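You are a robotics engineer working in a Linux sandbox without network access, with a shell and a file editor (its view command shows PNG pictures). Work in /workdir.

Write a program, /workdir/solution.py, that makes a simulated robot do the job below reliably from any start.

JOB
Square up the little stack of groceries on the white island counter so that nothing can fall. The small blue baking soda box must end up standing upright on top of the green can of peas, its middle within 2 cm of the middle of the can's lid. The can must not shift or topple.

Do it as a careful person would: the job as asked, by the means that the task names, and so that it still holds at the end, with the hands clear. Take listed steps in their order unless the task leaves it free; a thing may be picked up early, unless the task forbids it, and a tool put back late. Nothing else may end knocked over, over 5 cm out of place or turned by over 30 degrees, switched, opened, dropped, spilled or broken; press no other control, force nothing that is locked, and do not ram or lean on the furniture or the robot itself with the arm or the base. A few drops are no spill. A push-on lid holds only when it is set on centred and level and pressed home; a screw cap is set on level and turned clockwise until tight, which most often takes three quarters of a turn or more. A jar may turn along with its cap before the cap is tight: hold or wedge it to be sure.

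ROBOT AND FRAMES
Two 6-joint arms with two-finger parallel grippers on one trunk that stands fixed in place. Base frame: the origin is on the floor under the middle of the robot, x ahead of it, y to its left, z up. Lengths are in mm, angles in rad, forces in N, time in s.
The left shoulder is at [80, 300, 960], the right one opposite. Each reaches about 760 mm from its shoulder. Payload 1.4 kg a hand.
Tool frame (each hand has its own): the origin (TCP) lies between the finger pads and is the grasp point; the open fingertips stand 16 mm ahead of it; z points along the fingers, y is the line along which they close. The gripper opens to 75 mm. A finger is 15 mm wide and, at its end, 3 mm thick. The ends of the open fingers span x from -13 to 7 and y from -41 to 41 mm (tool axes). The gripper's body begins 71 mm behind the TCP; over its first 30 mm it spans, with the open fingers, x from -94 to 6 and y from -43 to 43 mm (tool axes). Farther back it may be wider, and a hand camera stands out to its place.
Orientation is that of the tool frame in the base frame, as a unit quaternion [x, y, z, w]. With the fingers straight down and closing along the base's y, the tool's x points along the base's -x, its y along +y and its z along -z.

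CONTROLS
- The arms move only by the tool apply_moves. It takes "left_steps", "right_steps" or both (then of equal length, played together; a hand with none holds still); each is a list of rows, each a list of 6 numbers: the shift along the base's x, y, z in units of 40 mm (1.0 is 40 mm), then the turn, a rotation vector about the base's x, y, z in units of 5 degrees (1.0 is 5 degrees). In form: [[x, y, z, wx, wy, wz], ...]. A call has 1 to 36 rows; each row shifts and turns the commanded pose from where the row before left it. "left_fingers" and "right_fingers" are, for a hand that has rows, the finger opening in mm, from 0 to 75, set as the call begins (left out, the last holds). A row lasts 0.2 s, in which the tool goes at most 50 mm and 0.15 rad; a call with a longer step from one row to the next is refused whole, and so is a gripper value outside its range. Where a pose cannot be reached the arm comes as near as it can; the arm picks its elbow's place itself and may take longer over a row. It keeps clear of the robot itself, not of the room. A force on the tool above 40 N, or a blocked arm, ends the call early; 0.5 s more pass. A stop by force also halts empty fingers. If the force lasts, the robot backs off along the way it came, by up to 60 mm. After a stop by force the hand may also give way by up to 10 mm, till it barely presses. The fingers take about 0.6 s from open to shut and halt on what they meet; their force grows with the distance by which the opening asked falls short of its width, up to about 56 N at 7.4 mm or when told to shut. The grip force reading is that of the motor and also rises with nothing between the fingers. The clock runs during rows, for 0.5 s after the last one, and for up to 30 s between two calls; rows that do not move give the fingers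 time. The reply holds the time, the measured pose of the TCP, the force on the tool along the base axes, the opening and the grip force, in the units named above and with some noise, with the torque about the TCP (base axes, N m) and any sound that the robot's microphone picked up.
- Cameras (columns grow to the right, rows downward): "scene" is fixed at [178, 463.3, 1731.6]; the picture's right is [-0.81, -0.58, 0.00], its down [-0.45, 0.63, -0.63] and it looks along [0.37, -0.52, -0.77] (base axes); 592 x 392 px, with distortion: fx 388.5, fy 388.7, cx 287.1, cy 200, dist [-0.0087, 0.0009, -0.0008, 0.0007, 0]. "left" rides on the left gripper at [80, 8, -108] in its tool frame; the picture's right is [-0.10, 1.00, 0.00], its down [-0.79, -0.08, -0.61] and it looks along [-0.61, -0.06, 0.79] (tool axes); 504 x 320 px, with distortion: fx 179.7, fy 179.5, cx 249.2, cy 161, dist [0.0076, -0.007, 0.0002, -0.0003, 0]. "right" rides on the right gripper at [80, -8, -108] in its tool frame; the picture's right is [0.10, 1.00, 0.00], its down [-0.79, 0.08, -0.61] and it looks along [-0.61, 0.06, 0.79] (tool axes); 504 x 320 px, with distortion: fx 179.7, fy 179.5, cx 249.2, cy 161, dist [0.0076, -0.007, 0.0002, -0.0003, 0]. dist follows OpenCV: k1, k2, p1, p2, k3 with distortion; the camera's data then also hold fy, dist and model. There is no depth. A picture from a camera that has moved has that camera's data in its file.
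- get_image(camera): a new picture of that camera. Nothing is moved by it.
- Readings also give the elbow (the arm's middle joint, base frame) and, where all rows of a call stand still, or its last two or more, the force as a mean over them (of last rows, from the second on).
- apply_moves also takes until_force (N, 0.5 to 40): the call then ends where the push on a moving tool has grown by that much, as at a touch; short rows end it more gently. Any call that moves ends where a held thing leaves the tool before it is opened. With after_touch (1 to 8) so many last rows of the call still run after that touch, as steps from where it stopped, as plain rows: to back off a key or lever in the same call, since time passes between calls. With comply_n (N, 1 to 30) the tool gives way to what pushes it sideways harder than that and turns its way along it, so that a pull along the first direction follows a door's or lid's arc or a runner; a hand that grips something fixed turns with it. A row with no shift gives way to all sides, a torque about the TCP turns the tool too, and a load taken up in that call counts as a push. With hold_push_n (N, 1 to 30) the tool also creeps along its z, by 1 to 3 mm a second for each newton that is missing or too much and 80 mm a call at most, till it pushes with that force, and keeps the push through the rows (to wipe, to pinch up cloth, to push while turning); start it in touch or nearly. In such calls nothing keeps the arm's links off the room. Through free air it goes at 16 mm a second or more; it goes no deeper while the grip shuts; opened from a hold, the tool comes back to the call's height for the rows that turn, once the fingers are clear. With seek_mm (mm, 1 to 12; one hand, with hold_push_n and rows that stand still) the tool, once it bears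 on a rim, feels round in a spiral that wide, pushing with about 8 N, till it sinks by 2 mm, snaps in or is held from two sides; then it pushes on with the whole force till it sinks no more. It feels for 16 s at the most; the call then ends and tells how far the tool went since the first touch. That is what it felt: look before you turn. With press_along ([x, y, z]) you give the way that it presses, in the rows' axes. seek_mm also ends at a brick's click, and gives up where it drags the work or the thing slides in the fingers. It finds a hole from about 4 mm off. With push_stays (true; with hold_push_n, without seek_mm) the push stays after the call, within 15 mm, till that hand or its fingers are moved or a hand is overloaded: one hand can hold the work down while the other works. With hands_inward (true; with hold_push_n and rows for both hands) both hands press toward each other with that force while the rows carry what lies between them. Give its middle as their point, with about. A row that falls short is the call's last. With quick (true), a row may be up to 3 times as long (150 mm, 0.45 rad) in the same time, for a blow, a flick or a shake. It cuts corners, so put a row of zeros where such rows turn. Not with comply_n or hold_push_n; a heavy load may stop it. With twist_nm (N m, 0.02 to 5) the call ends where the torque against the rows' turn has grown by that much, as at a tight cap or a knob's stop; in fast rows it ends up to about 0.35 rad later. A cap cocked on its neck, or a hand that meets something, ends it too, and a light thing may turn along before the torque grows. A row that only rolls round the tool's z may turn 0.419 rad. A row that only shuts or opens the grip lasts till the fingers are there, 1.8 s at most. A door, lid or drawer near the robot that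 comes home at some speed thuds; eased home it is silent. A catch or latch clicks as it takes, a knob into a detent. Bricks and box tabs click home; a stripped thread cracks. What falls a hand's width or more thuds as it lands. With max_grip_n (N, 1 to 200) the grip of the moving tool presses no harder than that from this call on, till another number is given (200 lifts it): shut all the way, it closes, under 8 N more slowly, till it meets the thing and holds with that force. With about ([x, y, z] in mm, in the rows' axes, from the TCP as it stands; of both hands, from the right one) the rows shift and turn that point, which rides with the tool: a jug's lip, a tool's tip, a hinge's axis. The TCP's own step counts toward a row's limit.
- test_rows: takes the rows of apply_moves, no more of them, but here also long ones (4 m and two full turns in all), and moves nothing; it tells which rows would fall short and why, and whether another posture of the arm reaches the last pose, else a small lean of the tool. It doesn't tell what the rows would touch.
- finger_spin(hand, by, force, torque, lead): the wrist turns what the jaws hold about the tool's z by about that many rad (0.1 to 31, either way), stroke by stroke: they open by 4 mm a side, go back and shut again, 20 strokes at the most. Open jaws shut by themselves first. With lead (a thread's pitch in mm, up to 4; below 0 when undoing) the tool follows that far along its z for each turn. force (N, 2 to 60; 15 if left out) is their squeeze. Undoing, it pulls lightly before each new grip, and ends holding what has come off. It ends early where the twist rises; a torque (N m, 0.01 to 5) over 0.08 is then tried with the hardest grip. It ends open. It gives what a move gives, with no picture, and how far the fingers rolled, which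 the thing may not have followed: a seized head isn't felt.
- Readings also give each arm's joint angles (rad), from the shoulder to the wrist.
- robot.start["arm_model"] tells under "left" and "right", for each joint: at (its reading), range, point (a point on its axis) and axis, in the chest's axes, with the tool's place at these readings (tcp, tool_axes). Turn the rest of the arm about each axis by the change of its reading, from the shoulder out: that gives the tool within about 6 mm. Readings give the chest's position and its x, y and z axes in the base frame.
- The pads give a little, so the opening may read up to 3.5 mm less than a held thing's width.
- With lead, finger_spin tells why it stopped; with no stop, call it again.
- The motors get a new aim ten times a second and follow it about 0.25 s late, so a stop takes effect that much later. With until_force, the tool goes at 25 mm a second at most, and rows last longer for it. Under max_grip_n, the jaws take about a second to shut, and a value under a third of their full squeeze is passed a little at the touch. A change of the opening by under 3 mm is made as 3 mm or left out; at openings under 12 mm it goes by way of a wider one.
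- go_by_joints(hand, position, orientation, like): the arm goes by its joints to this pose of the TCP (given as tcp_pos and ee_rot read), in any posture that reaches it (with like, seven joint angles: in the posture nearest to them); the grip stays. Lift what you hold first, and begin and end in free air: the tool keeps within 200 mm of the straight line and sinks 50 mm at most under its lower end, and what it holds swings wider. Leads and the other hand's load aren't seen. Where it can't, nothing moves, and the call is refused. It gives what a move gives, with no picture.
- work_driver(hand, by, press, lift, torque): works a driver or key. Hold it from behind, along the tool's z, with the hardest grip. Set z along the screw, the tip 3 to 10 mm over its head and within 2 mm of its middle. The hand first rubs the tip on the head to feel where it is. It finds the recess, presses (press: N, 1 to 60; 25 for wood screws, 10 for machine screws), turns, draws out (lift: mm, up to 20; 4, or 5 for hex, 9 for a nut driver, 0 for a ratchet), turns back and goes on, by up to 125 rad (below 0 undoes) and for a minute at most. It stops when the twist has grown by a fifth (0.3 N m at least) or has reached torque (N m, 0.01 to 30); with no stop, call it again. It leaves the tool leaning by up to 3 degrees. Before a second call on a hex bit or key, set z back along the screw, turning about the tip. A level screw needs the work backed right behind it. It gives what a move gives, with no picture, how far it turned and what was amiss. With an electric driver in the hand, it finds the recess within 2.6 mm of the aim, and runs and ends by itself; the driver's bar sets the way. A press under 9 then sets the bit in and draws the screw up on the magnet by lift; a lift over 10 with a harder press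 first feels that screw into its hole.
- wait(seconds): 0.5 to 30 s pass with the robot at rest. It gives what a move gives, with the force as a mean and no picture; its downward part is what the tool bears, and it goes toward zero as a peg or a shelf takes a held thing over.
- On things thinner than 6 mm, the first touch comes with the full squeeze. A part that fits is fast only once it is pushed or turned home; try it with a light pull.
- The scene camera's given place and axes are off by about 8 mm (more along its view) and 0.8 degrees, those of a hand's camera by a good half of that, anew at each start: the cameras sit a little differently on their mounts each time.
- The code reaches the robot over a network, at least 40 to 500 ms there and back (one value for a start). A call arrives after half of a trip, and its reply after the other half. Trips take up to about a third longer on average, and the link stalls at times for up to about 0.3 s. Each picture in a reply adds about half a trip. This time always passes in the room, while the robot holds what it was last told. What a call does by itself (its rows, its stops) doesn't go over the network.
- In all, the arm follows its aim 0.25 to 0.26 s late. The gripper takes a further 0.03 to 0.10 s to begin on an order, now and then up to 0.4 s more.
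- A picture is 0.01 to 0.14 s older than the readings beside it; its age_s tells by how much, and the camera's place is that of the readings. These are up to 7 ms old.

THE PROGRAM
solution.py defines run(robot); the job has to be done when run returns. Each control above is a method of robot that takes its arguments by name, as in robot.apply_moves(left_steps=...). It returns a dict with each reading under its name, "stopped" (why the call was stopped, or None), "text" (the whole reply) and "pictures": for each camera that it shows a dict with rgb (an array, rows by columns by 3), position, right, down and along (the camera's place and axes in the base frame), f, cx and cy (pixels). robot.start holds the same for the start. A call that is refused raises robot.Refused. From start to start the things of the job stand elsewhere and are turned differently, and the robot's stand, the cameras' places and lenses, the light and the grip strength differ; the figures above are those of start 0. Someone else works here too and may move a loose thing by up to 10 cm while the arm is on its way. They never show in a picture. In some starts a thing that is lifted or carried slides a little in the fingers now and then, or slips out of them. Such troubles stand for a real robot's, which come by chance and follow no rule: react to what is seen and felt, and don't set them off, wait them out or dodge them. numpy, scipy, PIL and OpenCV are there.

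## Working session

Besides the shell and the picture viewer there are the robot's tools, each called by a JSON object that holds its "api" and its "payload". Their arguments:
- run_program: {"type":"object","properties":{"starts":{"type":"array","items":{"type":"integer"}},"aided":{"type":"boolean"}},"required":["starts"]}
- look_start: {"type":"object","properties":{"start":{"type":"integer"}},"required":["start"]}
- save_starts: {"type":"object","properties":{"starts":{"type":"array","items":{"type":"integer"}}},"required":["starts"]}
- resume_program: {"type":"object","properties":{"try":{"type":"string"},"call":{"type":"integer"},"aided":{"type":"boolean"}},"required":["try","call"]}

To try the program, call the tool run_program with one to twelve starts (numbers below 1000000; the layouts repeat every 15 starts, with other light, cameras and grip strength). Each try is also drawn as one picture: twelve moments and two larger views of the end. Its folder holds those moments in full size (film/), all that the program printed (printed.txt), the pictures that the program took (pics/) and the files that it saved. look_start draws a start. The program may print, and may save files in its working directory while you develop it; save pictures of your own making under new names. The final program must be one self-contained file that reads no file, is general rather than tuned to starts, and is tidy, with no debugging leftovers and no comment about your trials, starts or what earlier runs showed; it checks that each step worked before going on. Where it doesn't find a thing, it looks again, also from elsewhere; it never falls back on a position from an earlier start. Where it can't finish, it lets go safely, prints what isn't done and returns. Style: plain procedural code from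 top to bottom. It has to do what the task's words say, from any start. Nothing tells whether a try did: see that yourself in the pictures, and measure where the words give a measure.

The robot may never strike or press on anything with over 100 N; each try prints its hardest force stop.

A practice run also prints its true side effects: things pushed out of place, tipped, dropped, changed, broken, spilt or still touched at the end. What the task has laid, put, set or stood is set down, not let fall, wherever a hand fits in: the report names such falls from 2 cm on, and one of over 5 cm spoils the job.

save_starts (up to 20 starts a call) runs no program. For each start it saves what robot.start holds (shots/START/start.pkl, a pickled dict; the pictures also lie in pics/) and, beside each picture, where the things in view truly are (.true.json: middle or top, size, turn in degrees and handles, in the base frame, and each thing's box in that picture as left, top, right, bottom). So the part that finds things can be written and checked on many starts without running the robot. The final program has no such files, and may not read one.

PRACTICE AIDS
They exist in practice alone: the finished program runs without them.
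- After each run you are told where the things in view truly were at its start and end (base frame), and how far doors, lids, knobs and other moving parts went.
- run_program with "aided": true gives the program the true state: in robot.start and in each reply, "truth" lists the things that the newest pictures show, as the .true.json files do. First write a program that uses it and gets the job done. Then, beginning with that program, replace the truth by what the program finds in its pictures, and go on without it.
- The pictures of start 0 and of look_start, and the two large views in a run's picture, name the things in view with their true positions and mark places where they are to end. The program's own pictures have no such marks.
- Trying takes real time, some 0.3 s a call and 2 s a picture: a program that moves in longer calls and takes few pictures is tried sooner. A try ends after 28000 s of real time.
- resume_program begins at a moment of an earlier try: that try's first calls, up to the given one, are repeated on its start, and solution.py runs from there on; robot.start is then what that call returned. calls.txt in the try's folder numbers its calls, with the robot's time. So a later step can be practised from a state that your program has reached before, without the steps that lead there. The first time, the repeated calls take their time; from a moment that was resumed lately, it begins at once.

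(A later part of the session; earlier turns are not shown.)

{"api": "run_program", "payload": {"starts": [0], "aided": true}}

```text
start 0: the program ran to its end; ended at 33 s after 44 calls; force stops 0; side effects: none; picture: runs/002_start0/film.png
truly, at the start (base frame, mm): food box middle [700.0, -5.0, 1078.0], turned -32.0 degrees; food can middle [707.0, 16.0, 965.0], turned -122.0 degrees; odds drawer middle [708.0, -446.0, 765.0], slid to 0.0 (shut 0.0, open 316.0); cookie mold drawer middle [708.0, 531.0, 765.0], slid to 0.0 (shut 0.0, open 316.0); napkin drawer middle [707.0, 40.0, 765.0], slid to 0.0 (shut 0.0, open 316.0)
truly, at the end (base frame, mm): food box middle [700.0, -5.0, 1078.0], turned -32.0 degrees; food can middle [707.0, 16.0, 965.0], turned -122.0 degrees; batter jug middle [883.0, 50.0, 973.0], turned -150.0 degrees; napkin drawer middle [707.0, 40.0, 765.0], slid to 0.0 (shut 0.0, open 316.0); waffle iron switch middle [855.0, -180.0, 937.0], turned to -0.0 degrees (shut 0.0, open 44.0); odds drawer middle [708.0, -446.0, 765.0], slid to 0.0 (shut 0.0, open 316.0); waffle iron lid middle [987.0, -150.0, 1002.0], turned to -0.0 degrees (shut 0.0, open 102.0); nutcracker lever middle [994.0, 220.0, 1114.0], turned to -0.0 degrees (shut 0.0, open 55.0); waffle iron middle [987.0, -150.0, 947.0], turned -90.0 degrees; nutcracker middle [982.0, 220.0, 960.0], turned -90.0 degrees
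truly, parts that move: odds drawer slides from 0 (shut) to 316 (open) mm: 0 at the start, 0 to 0 on the way, 0 at the end; cookie mold drawer slides from 0 (shut) to 316 (open) mm: 0 at the start, 0 to 0 on the way, 0 at the end; napkin drawer slides from 0 (shut) to 316 (open) mm: 0 at the start, 0 to 0 on the way, 0 at the end; nutcracker lever turns from 0 (shut) to 55 (open) degrees: -0 at the start, -0 to -0 on the way, -0 at the end; waffle iron switch turns from 0 (shut) to 44 (open) degrees: -0 at the start, -0 to -0 on the way, -0 at the end; waffle iron lid turns from 0 (shut) to 102 (open) degrees: -0 at the start, -0 to -0 on the way, -0 at the end
.0], -32.0, 0), ('food can', [707.0, 16.0, 965.0], -122.0, 0)]
t 26.0 cmd [ 630.2   37.4 1078. ] err [0.7 1.7 0.5] [ 0.1 -0.   0.2] F [4.9, -1.7, 1.6] [0.05, 0.09, 0.01] w 75.0 0.1 None []
     [('food box', [700.0, -5.0, 1078.0], -32.0, 0), ('food can', [707.0, 16.0, 965.0], -122.0, 0)]
t 26.8 cmd [ 628.2   37.4 1078. ] err [2.1 0.9 0.1] [ 0.1 -0.   0.2] F [7.8, -2.6, 1.4] [0.07, 0.03, -0.07] w 75.0 0.0 None []
     [('food box', [700.0, -5.0, 1078.0], -32.0, 0), ('food can', [707.0, 16.0, 965.0], -122.0, 0)]
t 27.5 cmd [ 626.2   37.4 1078. ] err [ 3.2  1.3 -4.2] [0.3 0.4 0.2] F [4.7, -0.1, 1.1] [0.03, 0.06, 0.0] w 75.0 0.1 None []
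     [('food box', [700.0, -5.0, 1078.0], -32.0, 0), ('food can', [707.0, 16.0, 965.0], -122.0, 0)]
t 28.3 cmd [ 624.2   37.4 1078. ] err [ 3.9  0.3 -6.6] [0.4 0.6 0.2] F [8.9, -2.2, 0.5] [0.03, 0.01, -0.03] w 75.0 0.1 None []
     [('food box', [700.0, -5.0, 1078.0], -32.0, 0), ('food can', [707.0, 16.0, 965.0], -122.0, 0)]
t 29.0 cmd [ 622.2   37.4 1078. ] err [ 3.2 -0.1 -8.3] [0.5 0.7 0.2] F [5.0, -1.2, 0.3] [0.05, 0.01, -0.09] w 75.0 0.1 None []
     [('food box', [700.0, -5.0, 1078.0], -32.0, 0), ('food can', [707.0, 16.0, 965.0], -122.0, 0)]
t 29.8 cmd [ 624.2   37.4 1078. ] err [ 1.4  0.  -8.6] [0.5 0.7 0.2] F [2.7, -1.1, -0.1] [0.02, 0.05, -0.04] w 75.0 0.1 None []
     [('food box', [700.0, -5.0, 1078.0], -32.0, 0), ('food can', [707.0, 16.0, 965.0], -122.0, 0)]
t 30.5 cmd [ 626.2   37.4 1078. ] err [ 0.1  0.7 -8.7] [0.5 0.7 0.2] F [-2.4, 1.1, -1.2] [0.06, -0.01, 0.01] w 75.0 0.2 None []
     [('food box', [700.0, -5.0, 1078.0], -32.0, 0), ('food can', [707.0, 16.0, 965.0], -122.0, 0)]
t 31.3 cmd [ 628.2   37.4 1078. ] err [-1.4  0.6 -6.6] [0.3 0.6 0.3] F [-2.9, 1.4, -1.3] [0.04, 0.0, 0.04] w 75.0 0.0 None []
     [('food box', [700.0, -5.0, 1078.0], -32.0, 0), ('food can', [707.0, 16.0, 965.0], -122.0, 0)]
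t 32.0 cmd [ 630.2   37.4 1078. ] err [-1.9  0.9 -2.2] [0.2 0.1 0.3] F [-7.6, 2.5, -1.7] [0.04, -0.03, 0.0] w 75.0 0.1 None []
     [('food box', [700.0, -5.0, 1078.0], -32.0, 0), ('food can', [707.0, 16.0, 965.0], -122.0, 0)]
t 32.8 cmd [ 632.2   37.4 1078. ] err [-2.4  0.3  2.1] [-0.  -0.4  0.3] F [-5.6, 2.4, -0.3] [-0.01, -0.01, -0.02] w 75.0 0.2 None []
     [('food box', [700.0, -5.0, 1078.0], -32.0, 0), ('food can', [707.0, 16.0, 965.0], -122.0, 0)]
left hand would fall short: row 4, 5, 6, 7, 8, 9, 10 (row 4: the arm is stretched; short by 34.0 mm and 0.0 rad; no clear posture reaches the last pose from here)
```

```bash
cd /workdir; ls runs/002_start0 runs/002_start0/*/; grep -v "^     \[(" runs/002_start0/printed.txt | cut -c1-700
```

```text
runs/002_start0:
calls.txt
film
film.png
pics
printed.txt
solution.py

runs/002_start0/film/:
00_0s.png
01_5s.png
02_5s.png
03_8s.png
04_13s.png
05_13s.png
06_18s.png
07_18s.png
08_24s.png
09_29s.png
10_29s.png
11_33s.png

runs/002_start0/pics/:
000_left.json
000_left.png
000_right.json
000_right.png
000_scene.json
000_scene.png
003_left.json
003_left.png
006_left.json
006_left.png
008_left.json
008_left.png
010_left.json
010_left.png
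011_scene.json
011_scene.png
[{'name': 'food box', 'centre': [700.0, -5.0, 1078.0], 'size': [85.0, 50.0, 115.0], 'yaw': -32.0, 'tilt': 0, 'foot_top_z': [1021.0, 1136.0]}, {'name': 'food can', 'centre': [707.0, 16.0, 965.0], 'size': [75.0, 75.0, 111.0], 'yaw': -122.0, 'tilt': 0, 'foot_top_z': [910.0, 1021.0]}, {'name': 'odds drawer', 'centre': [708.0, -446.0, 765.0], 'handles': [[511.0, -446.0, 784.0]], 'moves': 'slides', 'axis': [-1.0, 0.0, 0.0], 'now': 0.0, 'shut_open': [0.0, 316.0]}, {'name': 'cookie mold drawer', 'centre': [708.0, 531.0, 765.0], 'handles': [[511.0, 531.0, 784.0]], 'moves': 'slides', 'axis': [-1.0, 0.0, 0.0], 'now': 0.0, 'shut_open': [0.0, 316.0]}, {'name': 'napkin drawer', 'centre': [707.0, 40.0, 765
t 1.4 cmd [ 397.5  299.8 1005.3] err [-0.4 -1.5  0.7] [-0.  -0.2 -0.1] F [-8.5, 0.6, -3.4] [0.01, -0.05, -0.04] w 75.0 0.1 None []
t: 1.4
left_tcp_pos: [397.1, 298.3, 1006.0]
left_ee_rot: [0.005, 1.0, 0.003, 0.004]
left_force: [-8.5, 0.6, -3.4]
left_wrist_torque: [0.01, -0.05, -0.04]
left_width: 75.0
left_grip_force: 0.1
left_joint angles: [0.007, 0.435, 0.0, 1.189, 1.51, 1.576, -0.003]
left_elbow: [191.1, 299.0, 1199.1]
right_tcp_pos: [397.7, -301.3, 884.1]
right_ee_rot: [0.0, 1.0, 0.004, 0.001]
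right_force: [-0.2, -0.7, 0.6]
right_wrist_torque: [0.01, 0.02, 0.0]
right_width: 75.0
right_grip_force: 0.0
right_joint angles: [-0.007, 0.468, 0.0, 1.628, 1.044, 1.564, -0.005]
right_elbow: [199.4, -300.9, 1196.1]
left joints allow a turn about the tool's z of: [2.094, -2.094]
chest position: [0.0, 0.0, 959.8]
chest axes: [[1.0, 0.0, 0.0], [0.0, 1.0, 0.0], [0.0, 0.0, 1.0]]
dict_keys(['stopped', 'text', 't', 'left_tcp_pos', 'left_ee_rot', 'left_force', 'left_wrist_torque', 'left_width', 'left_grip_force', 'left_joint angles', 'left_elbow', 'right_tcp_pos', 'right_ee_rot', 'right_force', 'right_wrist_torque', 'right_width', 'right_grip_force', 'right_joint angles', 'right_elbow', "left joints allow a turn about the tool's z of", 'chest position', 'chest axes', 'truth', 'pictures'])
t 3.5 cmd [ 480.  200. 1100.] err [-1.   0.1 -3.1] [0.1 0.7 0.7] F [1.6, 1.3, 0.1] [0.01, 0.04, 0.0] w 75.0 0.0 None []
t 5.3 cmd [ 581.3   69.2 1098. ] err [-3.1  0.6  1.6] [ 0.5  0.5 -0.3] F [-10.3, 4.3, -4.9] [0.03, 0.03, -0.07] w 75.0 0.0 None []
t 6.6 cmd [ 598.2   58.6 1078. ] err [ 3.7 -1.4 -6.5] [ 0.4  0.7 -0.1] F [8.0, -3.0, 2.3] [0.06, 0.08, 0.03] w 75.0 0.1 None []
t 7.6 cmd [ 632.2   37.4 1078. ] err [-1.7  1.3 -2.2] [0.3 0.5 0.2] F [-8.3, 3.6, -0.7] [0.12, 0.13, 0.0] w 75.0 0.1 None []
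dict_keys(['stopped', 'text', 'taken', 'truth', 'pictures']) taken
t 8.5 cmd [ 632.2   37.4 1078. ] err [-1.8  1.1 -2. ] [0.4 0.5 0.3] F [-5.7, 2.6, -1.5] [0.04, 0.02, -0.02] w 75.0 0.0 None []
t 9.2 cmd [ 632.2   37.4 1078. ] err [-1.8  1.1 -1.9] [0.4 0.5 0.1] F [-4.7, 2.5, -0.5] [0.0, 0.09, -0.02] w 75.0 0.0 None []
t 10.0 cmd [ 632.2   37.4 1078. ] err [-1.8  1.  -1.9] [0.4 0.5 0.3] F [-5.3, 2.4, 0.0] [0.07, 0.05, 0.0] w 75.0 0.1 None []
t 10.8 cmd [ 632.2   37.4 1080. ] err [-1.   0.5 -0.3] [0.2 0.1 0.2] F [-8.3, 4.5, -2.0] [0.0, -0.04, -0.06] w 75.0 0.1 None []
t 11.5 cmd [ 632.2   37.4 1082. ] err [-0.6  0.7 -1.3] [0.2 0.  0.2] F [-4.1, 1.2, -0.7] [0.06, 0.0, -0.05] w 75.0 0.2 None []
t 12.3 cmd [ 632.2   37.4 1084. ] err [-0.7  1.  -2.2] [ 0.1 -0.   0.2] F [-3.3, 1.9, -1.3] [0.05, -0.07, -0.03] w 75.0 0.1 None []
t 13.0 cmd [ 632.2   37.4 1086. ] err [-0.3  0.9 -3.1] [ 0.1 -0.2  0.2] F [-2.3, 1.3, -1.1] [-0.02, -0.07, 0.02] w 75.0 0.1 None []
t 13.8 cmd [ 632.2   37.4 1088. ] err [ 0.1  0.9 -3.7] [ 0.1 -0.   0.1] F [-3.8, 1.7, -1.5] [0.02, -0.08, 0.0] w 75.0 0.1 None []
t 14.5 cmd [ 632.2   37.4 1086. ] err [ 0.   0.5 -1.7] [ 0.1 -0.   0.1] F [-1.4, 1.1, -0.8] [0.03, -0.05, 0.0] w 75.0 0.0 None []
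t 15.3 cmd [ 632.2   37.4 1084. ] err [0.1 0.6 0.1] [ 0.1 -0.   0.1] F [-3.1, 0.7, -0.4] [0.03, 0.01, -0.01] w 75.0 0.1 None []
t 16.0 cmd [ 632.2   37.4 1082. ] err [0.2 0.7 2.6] [ 0.  -0.2  0.2] F [0.1, -0.3, 1.1] [0.07, 0.03, -0.04] w 75.0 0.1 None []
t 16.8 cmd [ 632.2   37.4 1080. ] err [0.  0.3 4.9] [-0.  -0.3  0.2] F [0.9, -0.2, 2.5] [0.07, 0.06, -0.02] w 75.0 0.0 None []
t 17.6 cmd [ 632.2   37.4 1078. ] err [-0.3  1.3  4.7] [-0.  -0.3  0.2] F [3.4, -1.2, 1.8] [0.07, 0.05, -0.02] w 75.0 0.0 None []
t 18.4 cmd [ 632.2   39.4 1078. ] err [0.1 0.3 4.1] [ 0.1 -0.3  0.3] F [1.9, -0.7, 1.0] [0.04, 0.07, -0.01] w 75.0 0.0 None []
t 19.2 cmd [ 632.2   41.4 1078. ] err [ 0.2 -0.9  2.7] [ 0.1 -0.3  0.3] F [1.1, -0.7, 2.0] [0.07, 0.04, 0.03] w 75.0 0.0 None []
t 19.9 cmd [ 632.2   43.4 1078. ] err [ 0.4 -2.   2.6] [ 0.  -0.2  0.2] F [1.2, -1.5, 1.3] [0.08, 0.05, 0.03] w 75.0 0.0 None []
t 20.7 cmd [ 632.2   45.4 1078. ] err [ 0.7 -1.9  1.1] [ 0.1 -0.   0.2] F [3.0, -1.3, 1.2] [0.07, 0.03, 0.04] w 75.0 0.1 None []
t 21.5 cmd [ 632.2   47.4 1078. ] err [ 0.4 -3.2 -1. ] [0.3 0.2 0.3] F [2.6, -1.5, 0.8] [0.04, 0.04, 0.02] w 75.0 0.0 None []
t 22.2 cmd [ 632.2   45.4 1078. ] err [ 0.4 -1.3 -1.2] [0.2 0.1 0.2] F [1.3, 0.0, 0.4] [0.06, 0.02, 0.02] w 75.0 0.0 None []
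t 23.0 cmd [ 632.2   43.4 1078. ] err [-0.1 -0.5 -1.3] [0.2 0.1 0.2] F [0.0, 0.7, 0.6] [0.04, 0.03, -0.01] w 75.0 0.1 None []
t 23.7 cmd [ 632.2   41.4 1078. ] err [-0.4  0.6 -1.4] [0.2 0.2 0.1] F [-2.2, 0.7, -0.1] [0.06, 0.05, -0.02] w 75.0 0.1 None []
t 24.5 cmd [ 632.2   39.4 1078. ] err [-0.7  2.  -1.3] [0.2 0.1 0.2] F [-3.1, 2.2, -0.6] [0.03, -0.01, 0.0] w 75.0 0.1 None []
t 25.2 cmd [ 632.2   37.4 1078. ] err [-1.   1.9 -0.1] [ 0.1 -0.   0.1] F [-6.2, 3.2, -2.2] [0.01, -0.03, -0.05] w 75.0 0.2 None []
t 26.0 cmd [ 630.2   37.4 1078. ] err [0.7 1.7 0.5] [ 0.1 -0.   0.2] F [4.9, -1.7, 1.6] [0.05, 0.09, 0.01] w 75.0 0.1 None []
t 26.8 cmd [ 628.2   37.4 1078. ] err [2.1 0.9 0.1] [ 0.1 -0.   0.2] F [7.8, -2.6, 1.4] [0.07, 0.03, -0.07] w 75.0 0.0 None []
t 27.5 cmd [ 626.2   37.4 1078. ] err [ 3.2  1.3 -4.2] [0.3 0.4 0.2] F [4.7, -0.1, 1.1] [0.03, 0.06, 0.0] w 75.0 0.1 None []
t 28.3 cmd [ 624.2   37.4 1078. ] err [ 3.9  0.3 -6.6] [0.4 0.6 0.2] F [8.9, -2.2, 0.5] [0.03, 0.01, -0.03] w 75.0 0.1 None []
t 29.0 cmd [ 622.2   37.4 1078. ] err [ 3.2 -0.1 -8.3] [0.5 0.7 0.2] F [5.0, -1.2, 0.3] [0.05, 0.01, -0.09] w 75.0 0.1 None []
t 29.8 cmd [ 624.2   37.4 1078. ] err [ 1.4  0.  -8.6] [0.5 0.7 0.2] F [2.7, -1.1, -0.1] [0.02, 0.05, -0.04] w 75.0 0.1 None []
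t 30.5 cmd [ 626.2   37.4 1078. ] err [ 0.1  0.7 -8.7] [0.5 0.7 0.2] F [-2.4, 1.1, -1.2] [0.06, -0.01, 0.01] w 75.0 0.2 None []
t 31.3 cmd [ 628.2   37.4 1078. ] err [-1.4  0.6 -6.6] [0.3 0.6 0.3] F [-2.9, 1.4, -1.3] [0.04, 0.0, 0.04] w 75.0 0.0 None []
t 32.0 cmd [ 630.2   37.4 1078. ] err [-1.9  0.9 -2.2] [0.2 0.1 0.3] F [-7.6, 2.5, -1.7] [0.04, -0.03, 0.0] w 75.0 0.1 None []
t 32.8 cmd [ 632.2   37.4 1078. ] err [-2.4  0.3  2.1] [-0.  -0.4  0.3] F [-5.6, 2.4, -0.3] [-0.01, -0.01, -0.02] w 75.0 0.2 None []
left hand would fall short: row 4, 5, 6, 7, 8, 9, 10 (row 4: the arm is stretched; short by 34.0 mm and 0.0 rad; no clear posture reaches the last pose from here)
```

View /workdir/runs/002_start0/film.png

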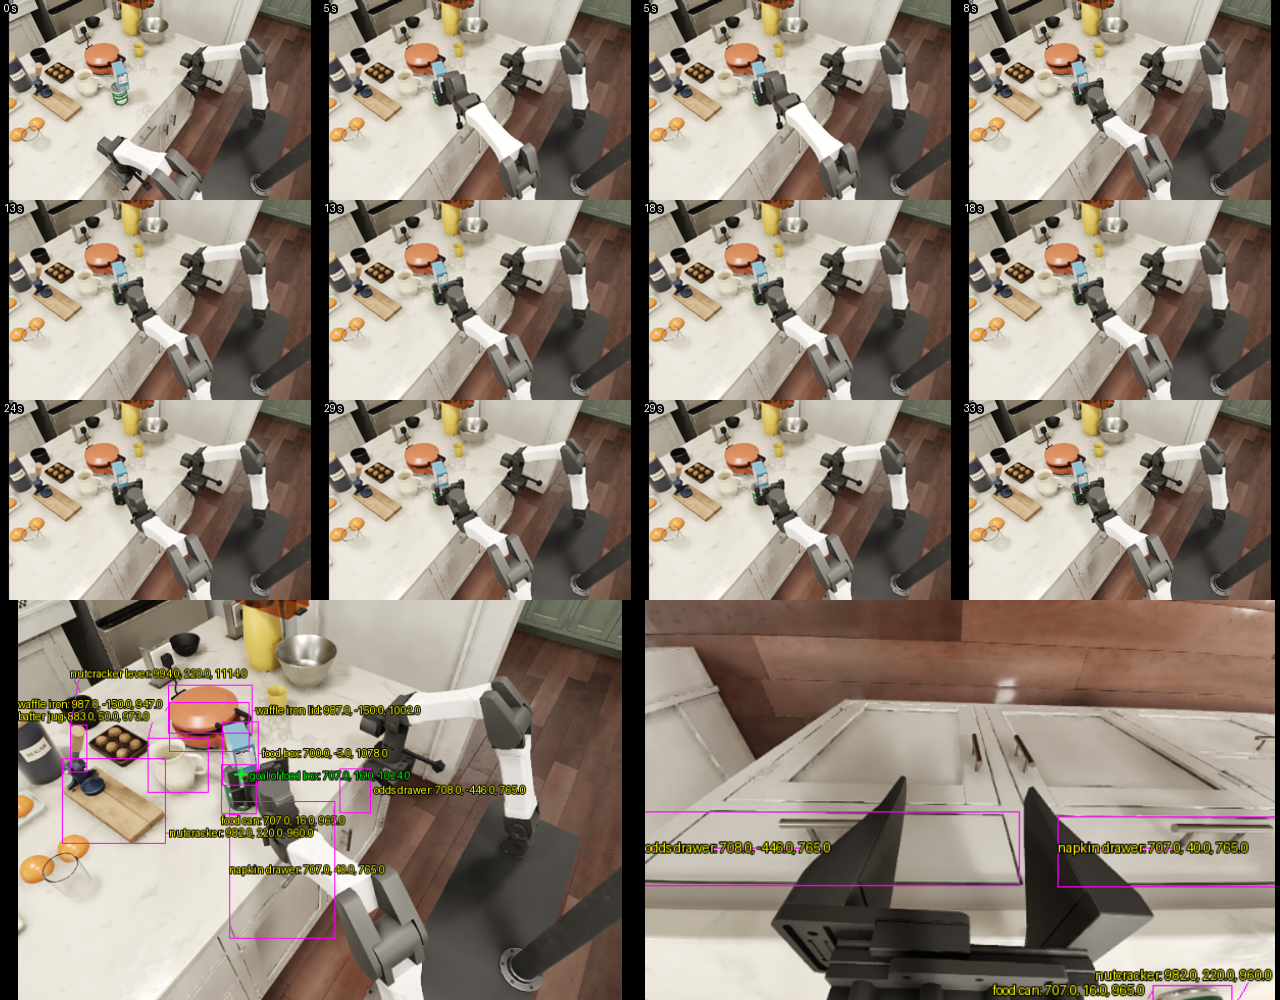

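```bash
cd /workdir; cat > dev/mont.py <<'E'
import sys,cv2,glob,numpy as np,os
def mont(fs,out,cols=3,sc=1.0,flip=True):
    ims=[]
    for f in fs:
        im=cv2.imread(f)
        if flip and 'scene' not in f: im=im[::-1,::-1].copy()
        im=cv2.resize(im,(int(504*sc),int(320*sc)),interpolation=cv2.INTER_CUBIC)
        cv2.putText(im,os.path.basename(f)[:-4],(5,18),0,0.55,(0,0,255),2); ims.append(im)
    while len(ims)%cols: ims.append(ims[0]*0)
    cv2.imwrite(out,np.vstack([np.hstack(ims[i:i+cols]) for i in range(0,len(ims),cols)]))
if __name__=='__main__':
    mont(sys.argv[3:],'dev/m.png',int(sys.argv[1]),float(sys.argv[2]))
E
python dev/mont.py 2 1.7 runs/002_start0/pics/0{03,06,08,10}_left.png; cat runs/002_start0/calls.txt | head -20; cat runs/002_start0/pics/010_left.json
```

```text
1 1.4 s apply_moves
2 3.5 s apply_moves
3 3.6 s get_image
4 5.3 s apply_moves
5 5.4 s get_image
6 6.6 s apply_moves
7 6.6 s get_image
8 7.6 s apply_moves
9 7.6 s get_image
10 7.7 s get_image
11 8.5 s apply_moves
12 9.2 s apply_moves
13 10.0 s apply_moves
14 10.8 s apply_moves
15 11.5 s apply_moves
16 12.3 s apply_moves
17 13.0 s apply_moves
18 13.8 s apply_moves
19 14.5 s apply_moves
20 15.3 s apply_moves
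{"position": [542.4, 102.7, 997.4], "right": [0.5258, 0.8447, 0.1002], "down": [-0.5547, 0.2512, 0.7932], "along": [0.6448, -0.4727, 0.6006], "f": 179.7, "cx": 249.2, "cy": 161.0, "fy": 179.5, "dist": [0.0076, -0.007, 0.0002, -0.0003, 0], "model": "radial", "age_s": 0.028}
```

View /workdir/dev/m.png

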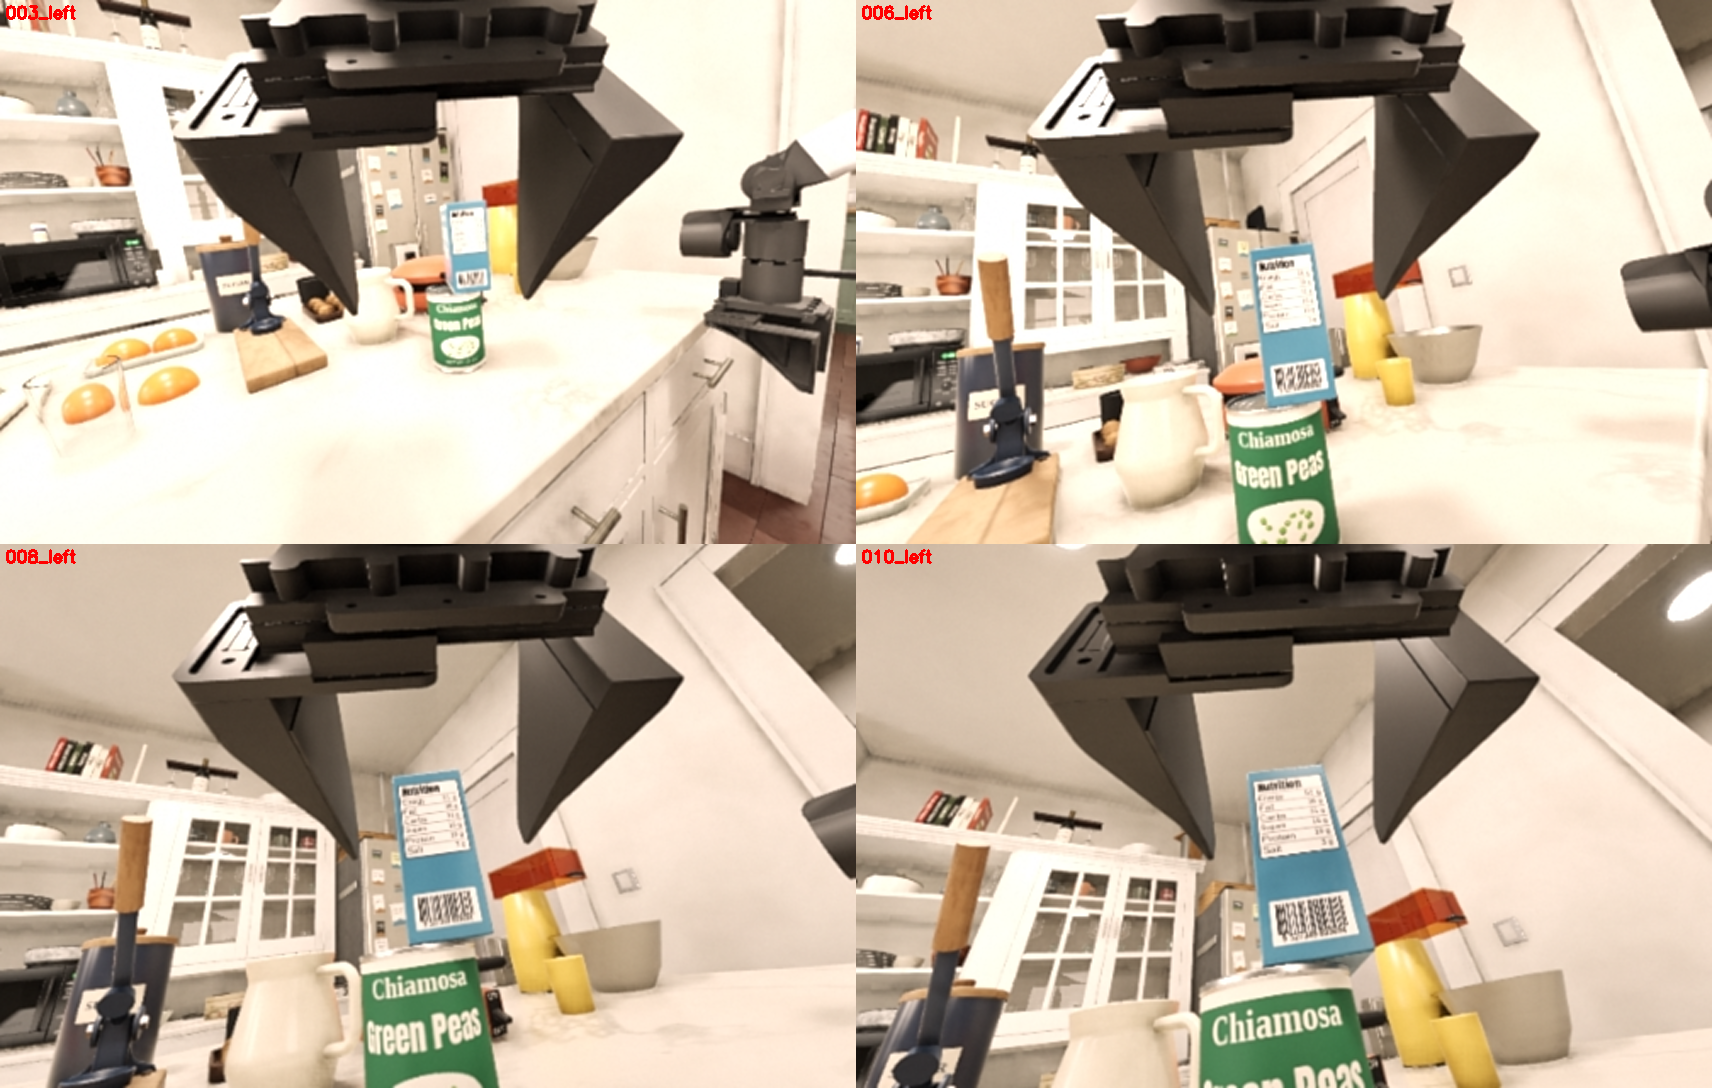

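```bash
cd /workdir; cat > solution.py <<'E'
import numpy as np, pickle
from scipy.spatial.transform import Rotation as Rot
np.set_printoptions(precision=1, suppress=True, linewidth=200)
def tool_axes(yaw,pitch):
    z=np.array([np.cos(yaw)*np.cos(pitch),np.sin(yaw)*np.cos(pitch),-np.sin(pitch)])
    y=np.array([-np.sin(yaw),np.cos(yaw),0]); return np.column_stack([np.cross(y,z),y,z])
def reach(side,p,R):
    P5=p-166.5*R[:,2]-43.5*R[:,0]
    h=P5[:2]-[60,300*side]; r=np.linalg.norm(h); u=h/r
    d=np.array([R[:2,2]@u,R[2,2]]); d/=np.linalg.norm(d)
    w=np.array([r-20,P5[2]-960])-73.8*d
    return np.linalg.norm(w)
def run(robot):
    last=[robot.start]
    T={x['name']:x for x in last[0]['truth']}
    b=T['food box']; c=np.array(b['centre'],float)
    yaw=np.radians((b['yaw']+90)%180-90); hand='left' if yaw<0 else 'right'; side=1 if yaw<0 else -1
    cmd=[np.array(last[0][hand+'_tcp_pos'],float),Rot.from_quat(last[0][hand+'_ee_rot']).as_matrix()]
    log=[]
    def go(p,R,step=30,n=None,hold=1,**kw):
        d=p-cmd[0]; w=Rot.from_matrix(R@cmd[1].T).as_rotvec()
        n=n or int(max(1,np.ceil(np.linalg.norm(d)/step),np.ceil(np.linalg.norm(w)/0.12)))
        rows=[list(d/n/40)+list(np.degrees(w)/n/5)]*n+[[0]*6]*hold
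        r=robot.apply_moves(**{hand+'_steps':rows},**kw); last[0]=r
        cmd[0]=p;cmd[1]=R
        e=Rot.from_matrix(Rot.from_quat(r[hand+'_ee_rot']).as_matrix()@R.T).as_rotvec()
        print('t',r['t'],'cmd',p,'err',np.array(r[hand+'_tcp_pos'])-p,np.degrees(e),r['stopped'],[(x['centre'],x['yaw'],x['tilt']) for x in r['truth'] if 'food' in x['name']])
        return r
    def pic(cam):
        r=robot.get_image(camera=cam); log.append(dict(cam=cam,hand=hand,pic=r['pictures'][cam],truth=r['truth'],read={k:v for k,v in last[0].items() if k!='pictures'}))
    a=np.array([np.cos(yaw),np.sin(yaw),0])
    while reach(side,c-a*25-[0,0,25],tool_axes(yaw,0))>505: yaw+=side*0.02
    u=np.array([np.cos(yaw),np.sin(yaw),0]); end=c-42.5*a
    go(cmd[0]+[0,0,120],cmd[1])
    go(end-u*170+[0,0,10],tool_axes(yaw,np.radians(30))); pic(hand); pic('scene')
    go(end-u*110+[0,0,-10],tool_axes(yaw,np.radians(15))); pic(hand)
    go(end-u*65+[0,0,-20],tool_axes(yaw,np.radians(0))); pic(hand); pic('scene')
    pickle.dump(log,open('log.pkl','wb'))
E
```

```text
(no output)
```

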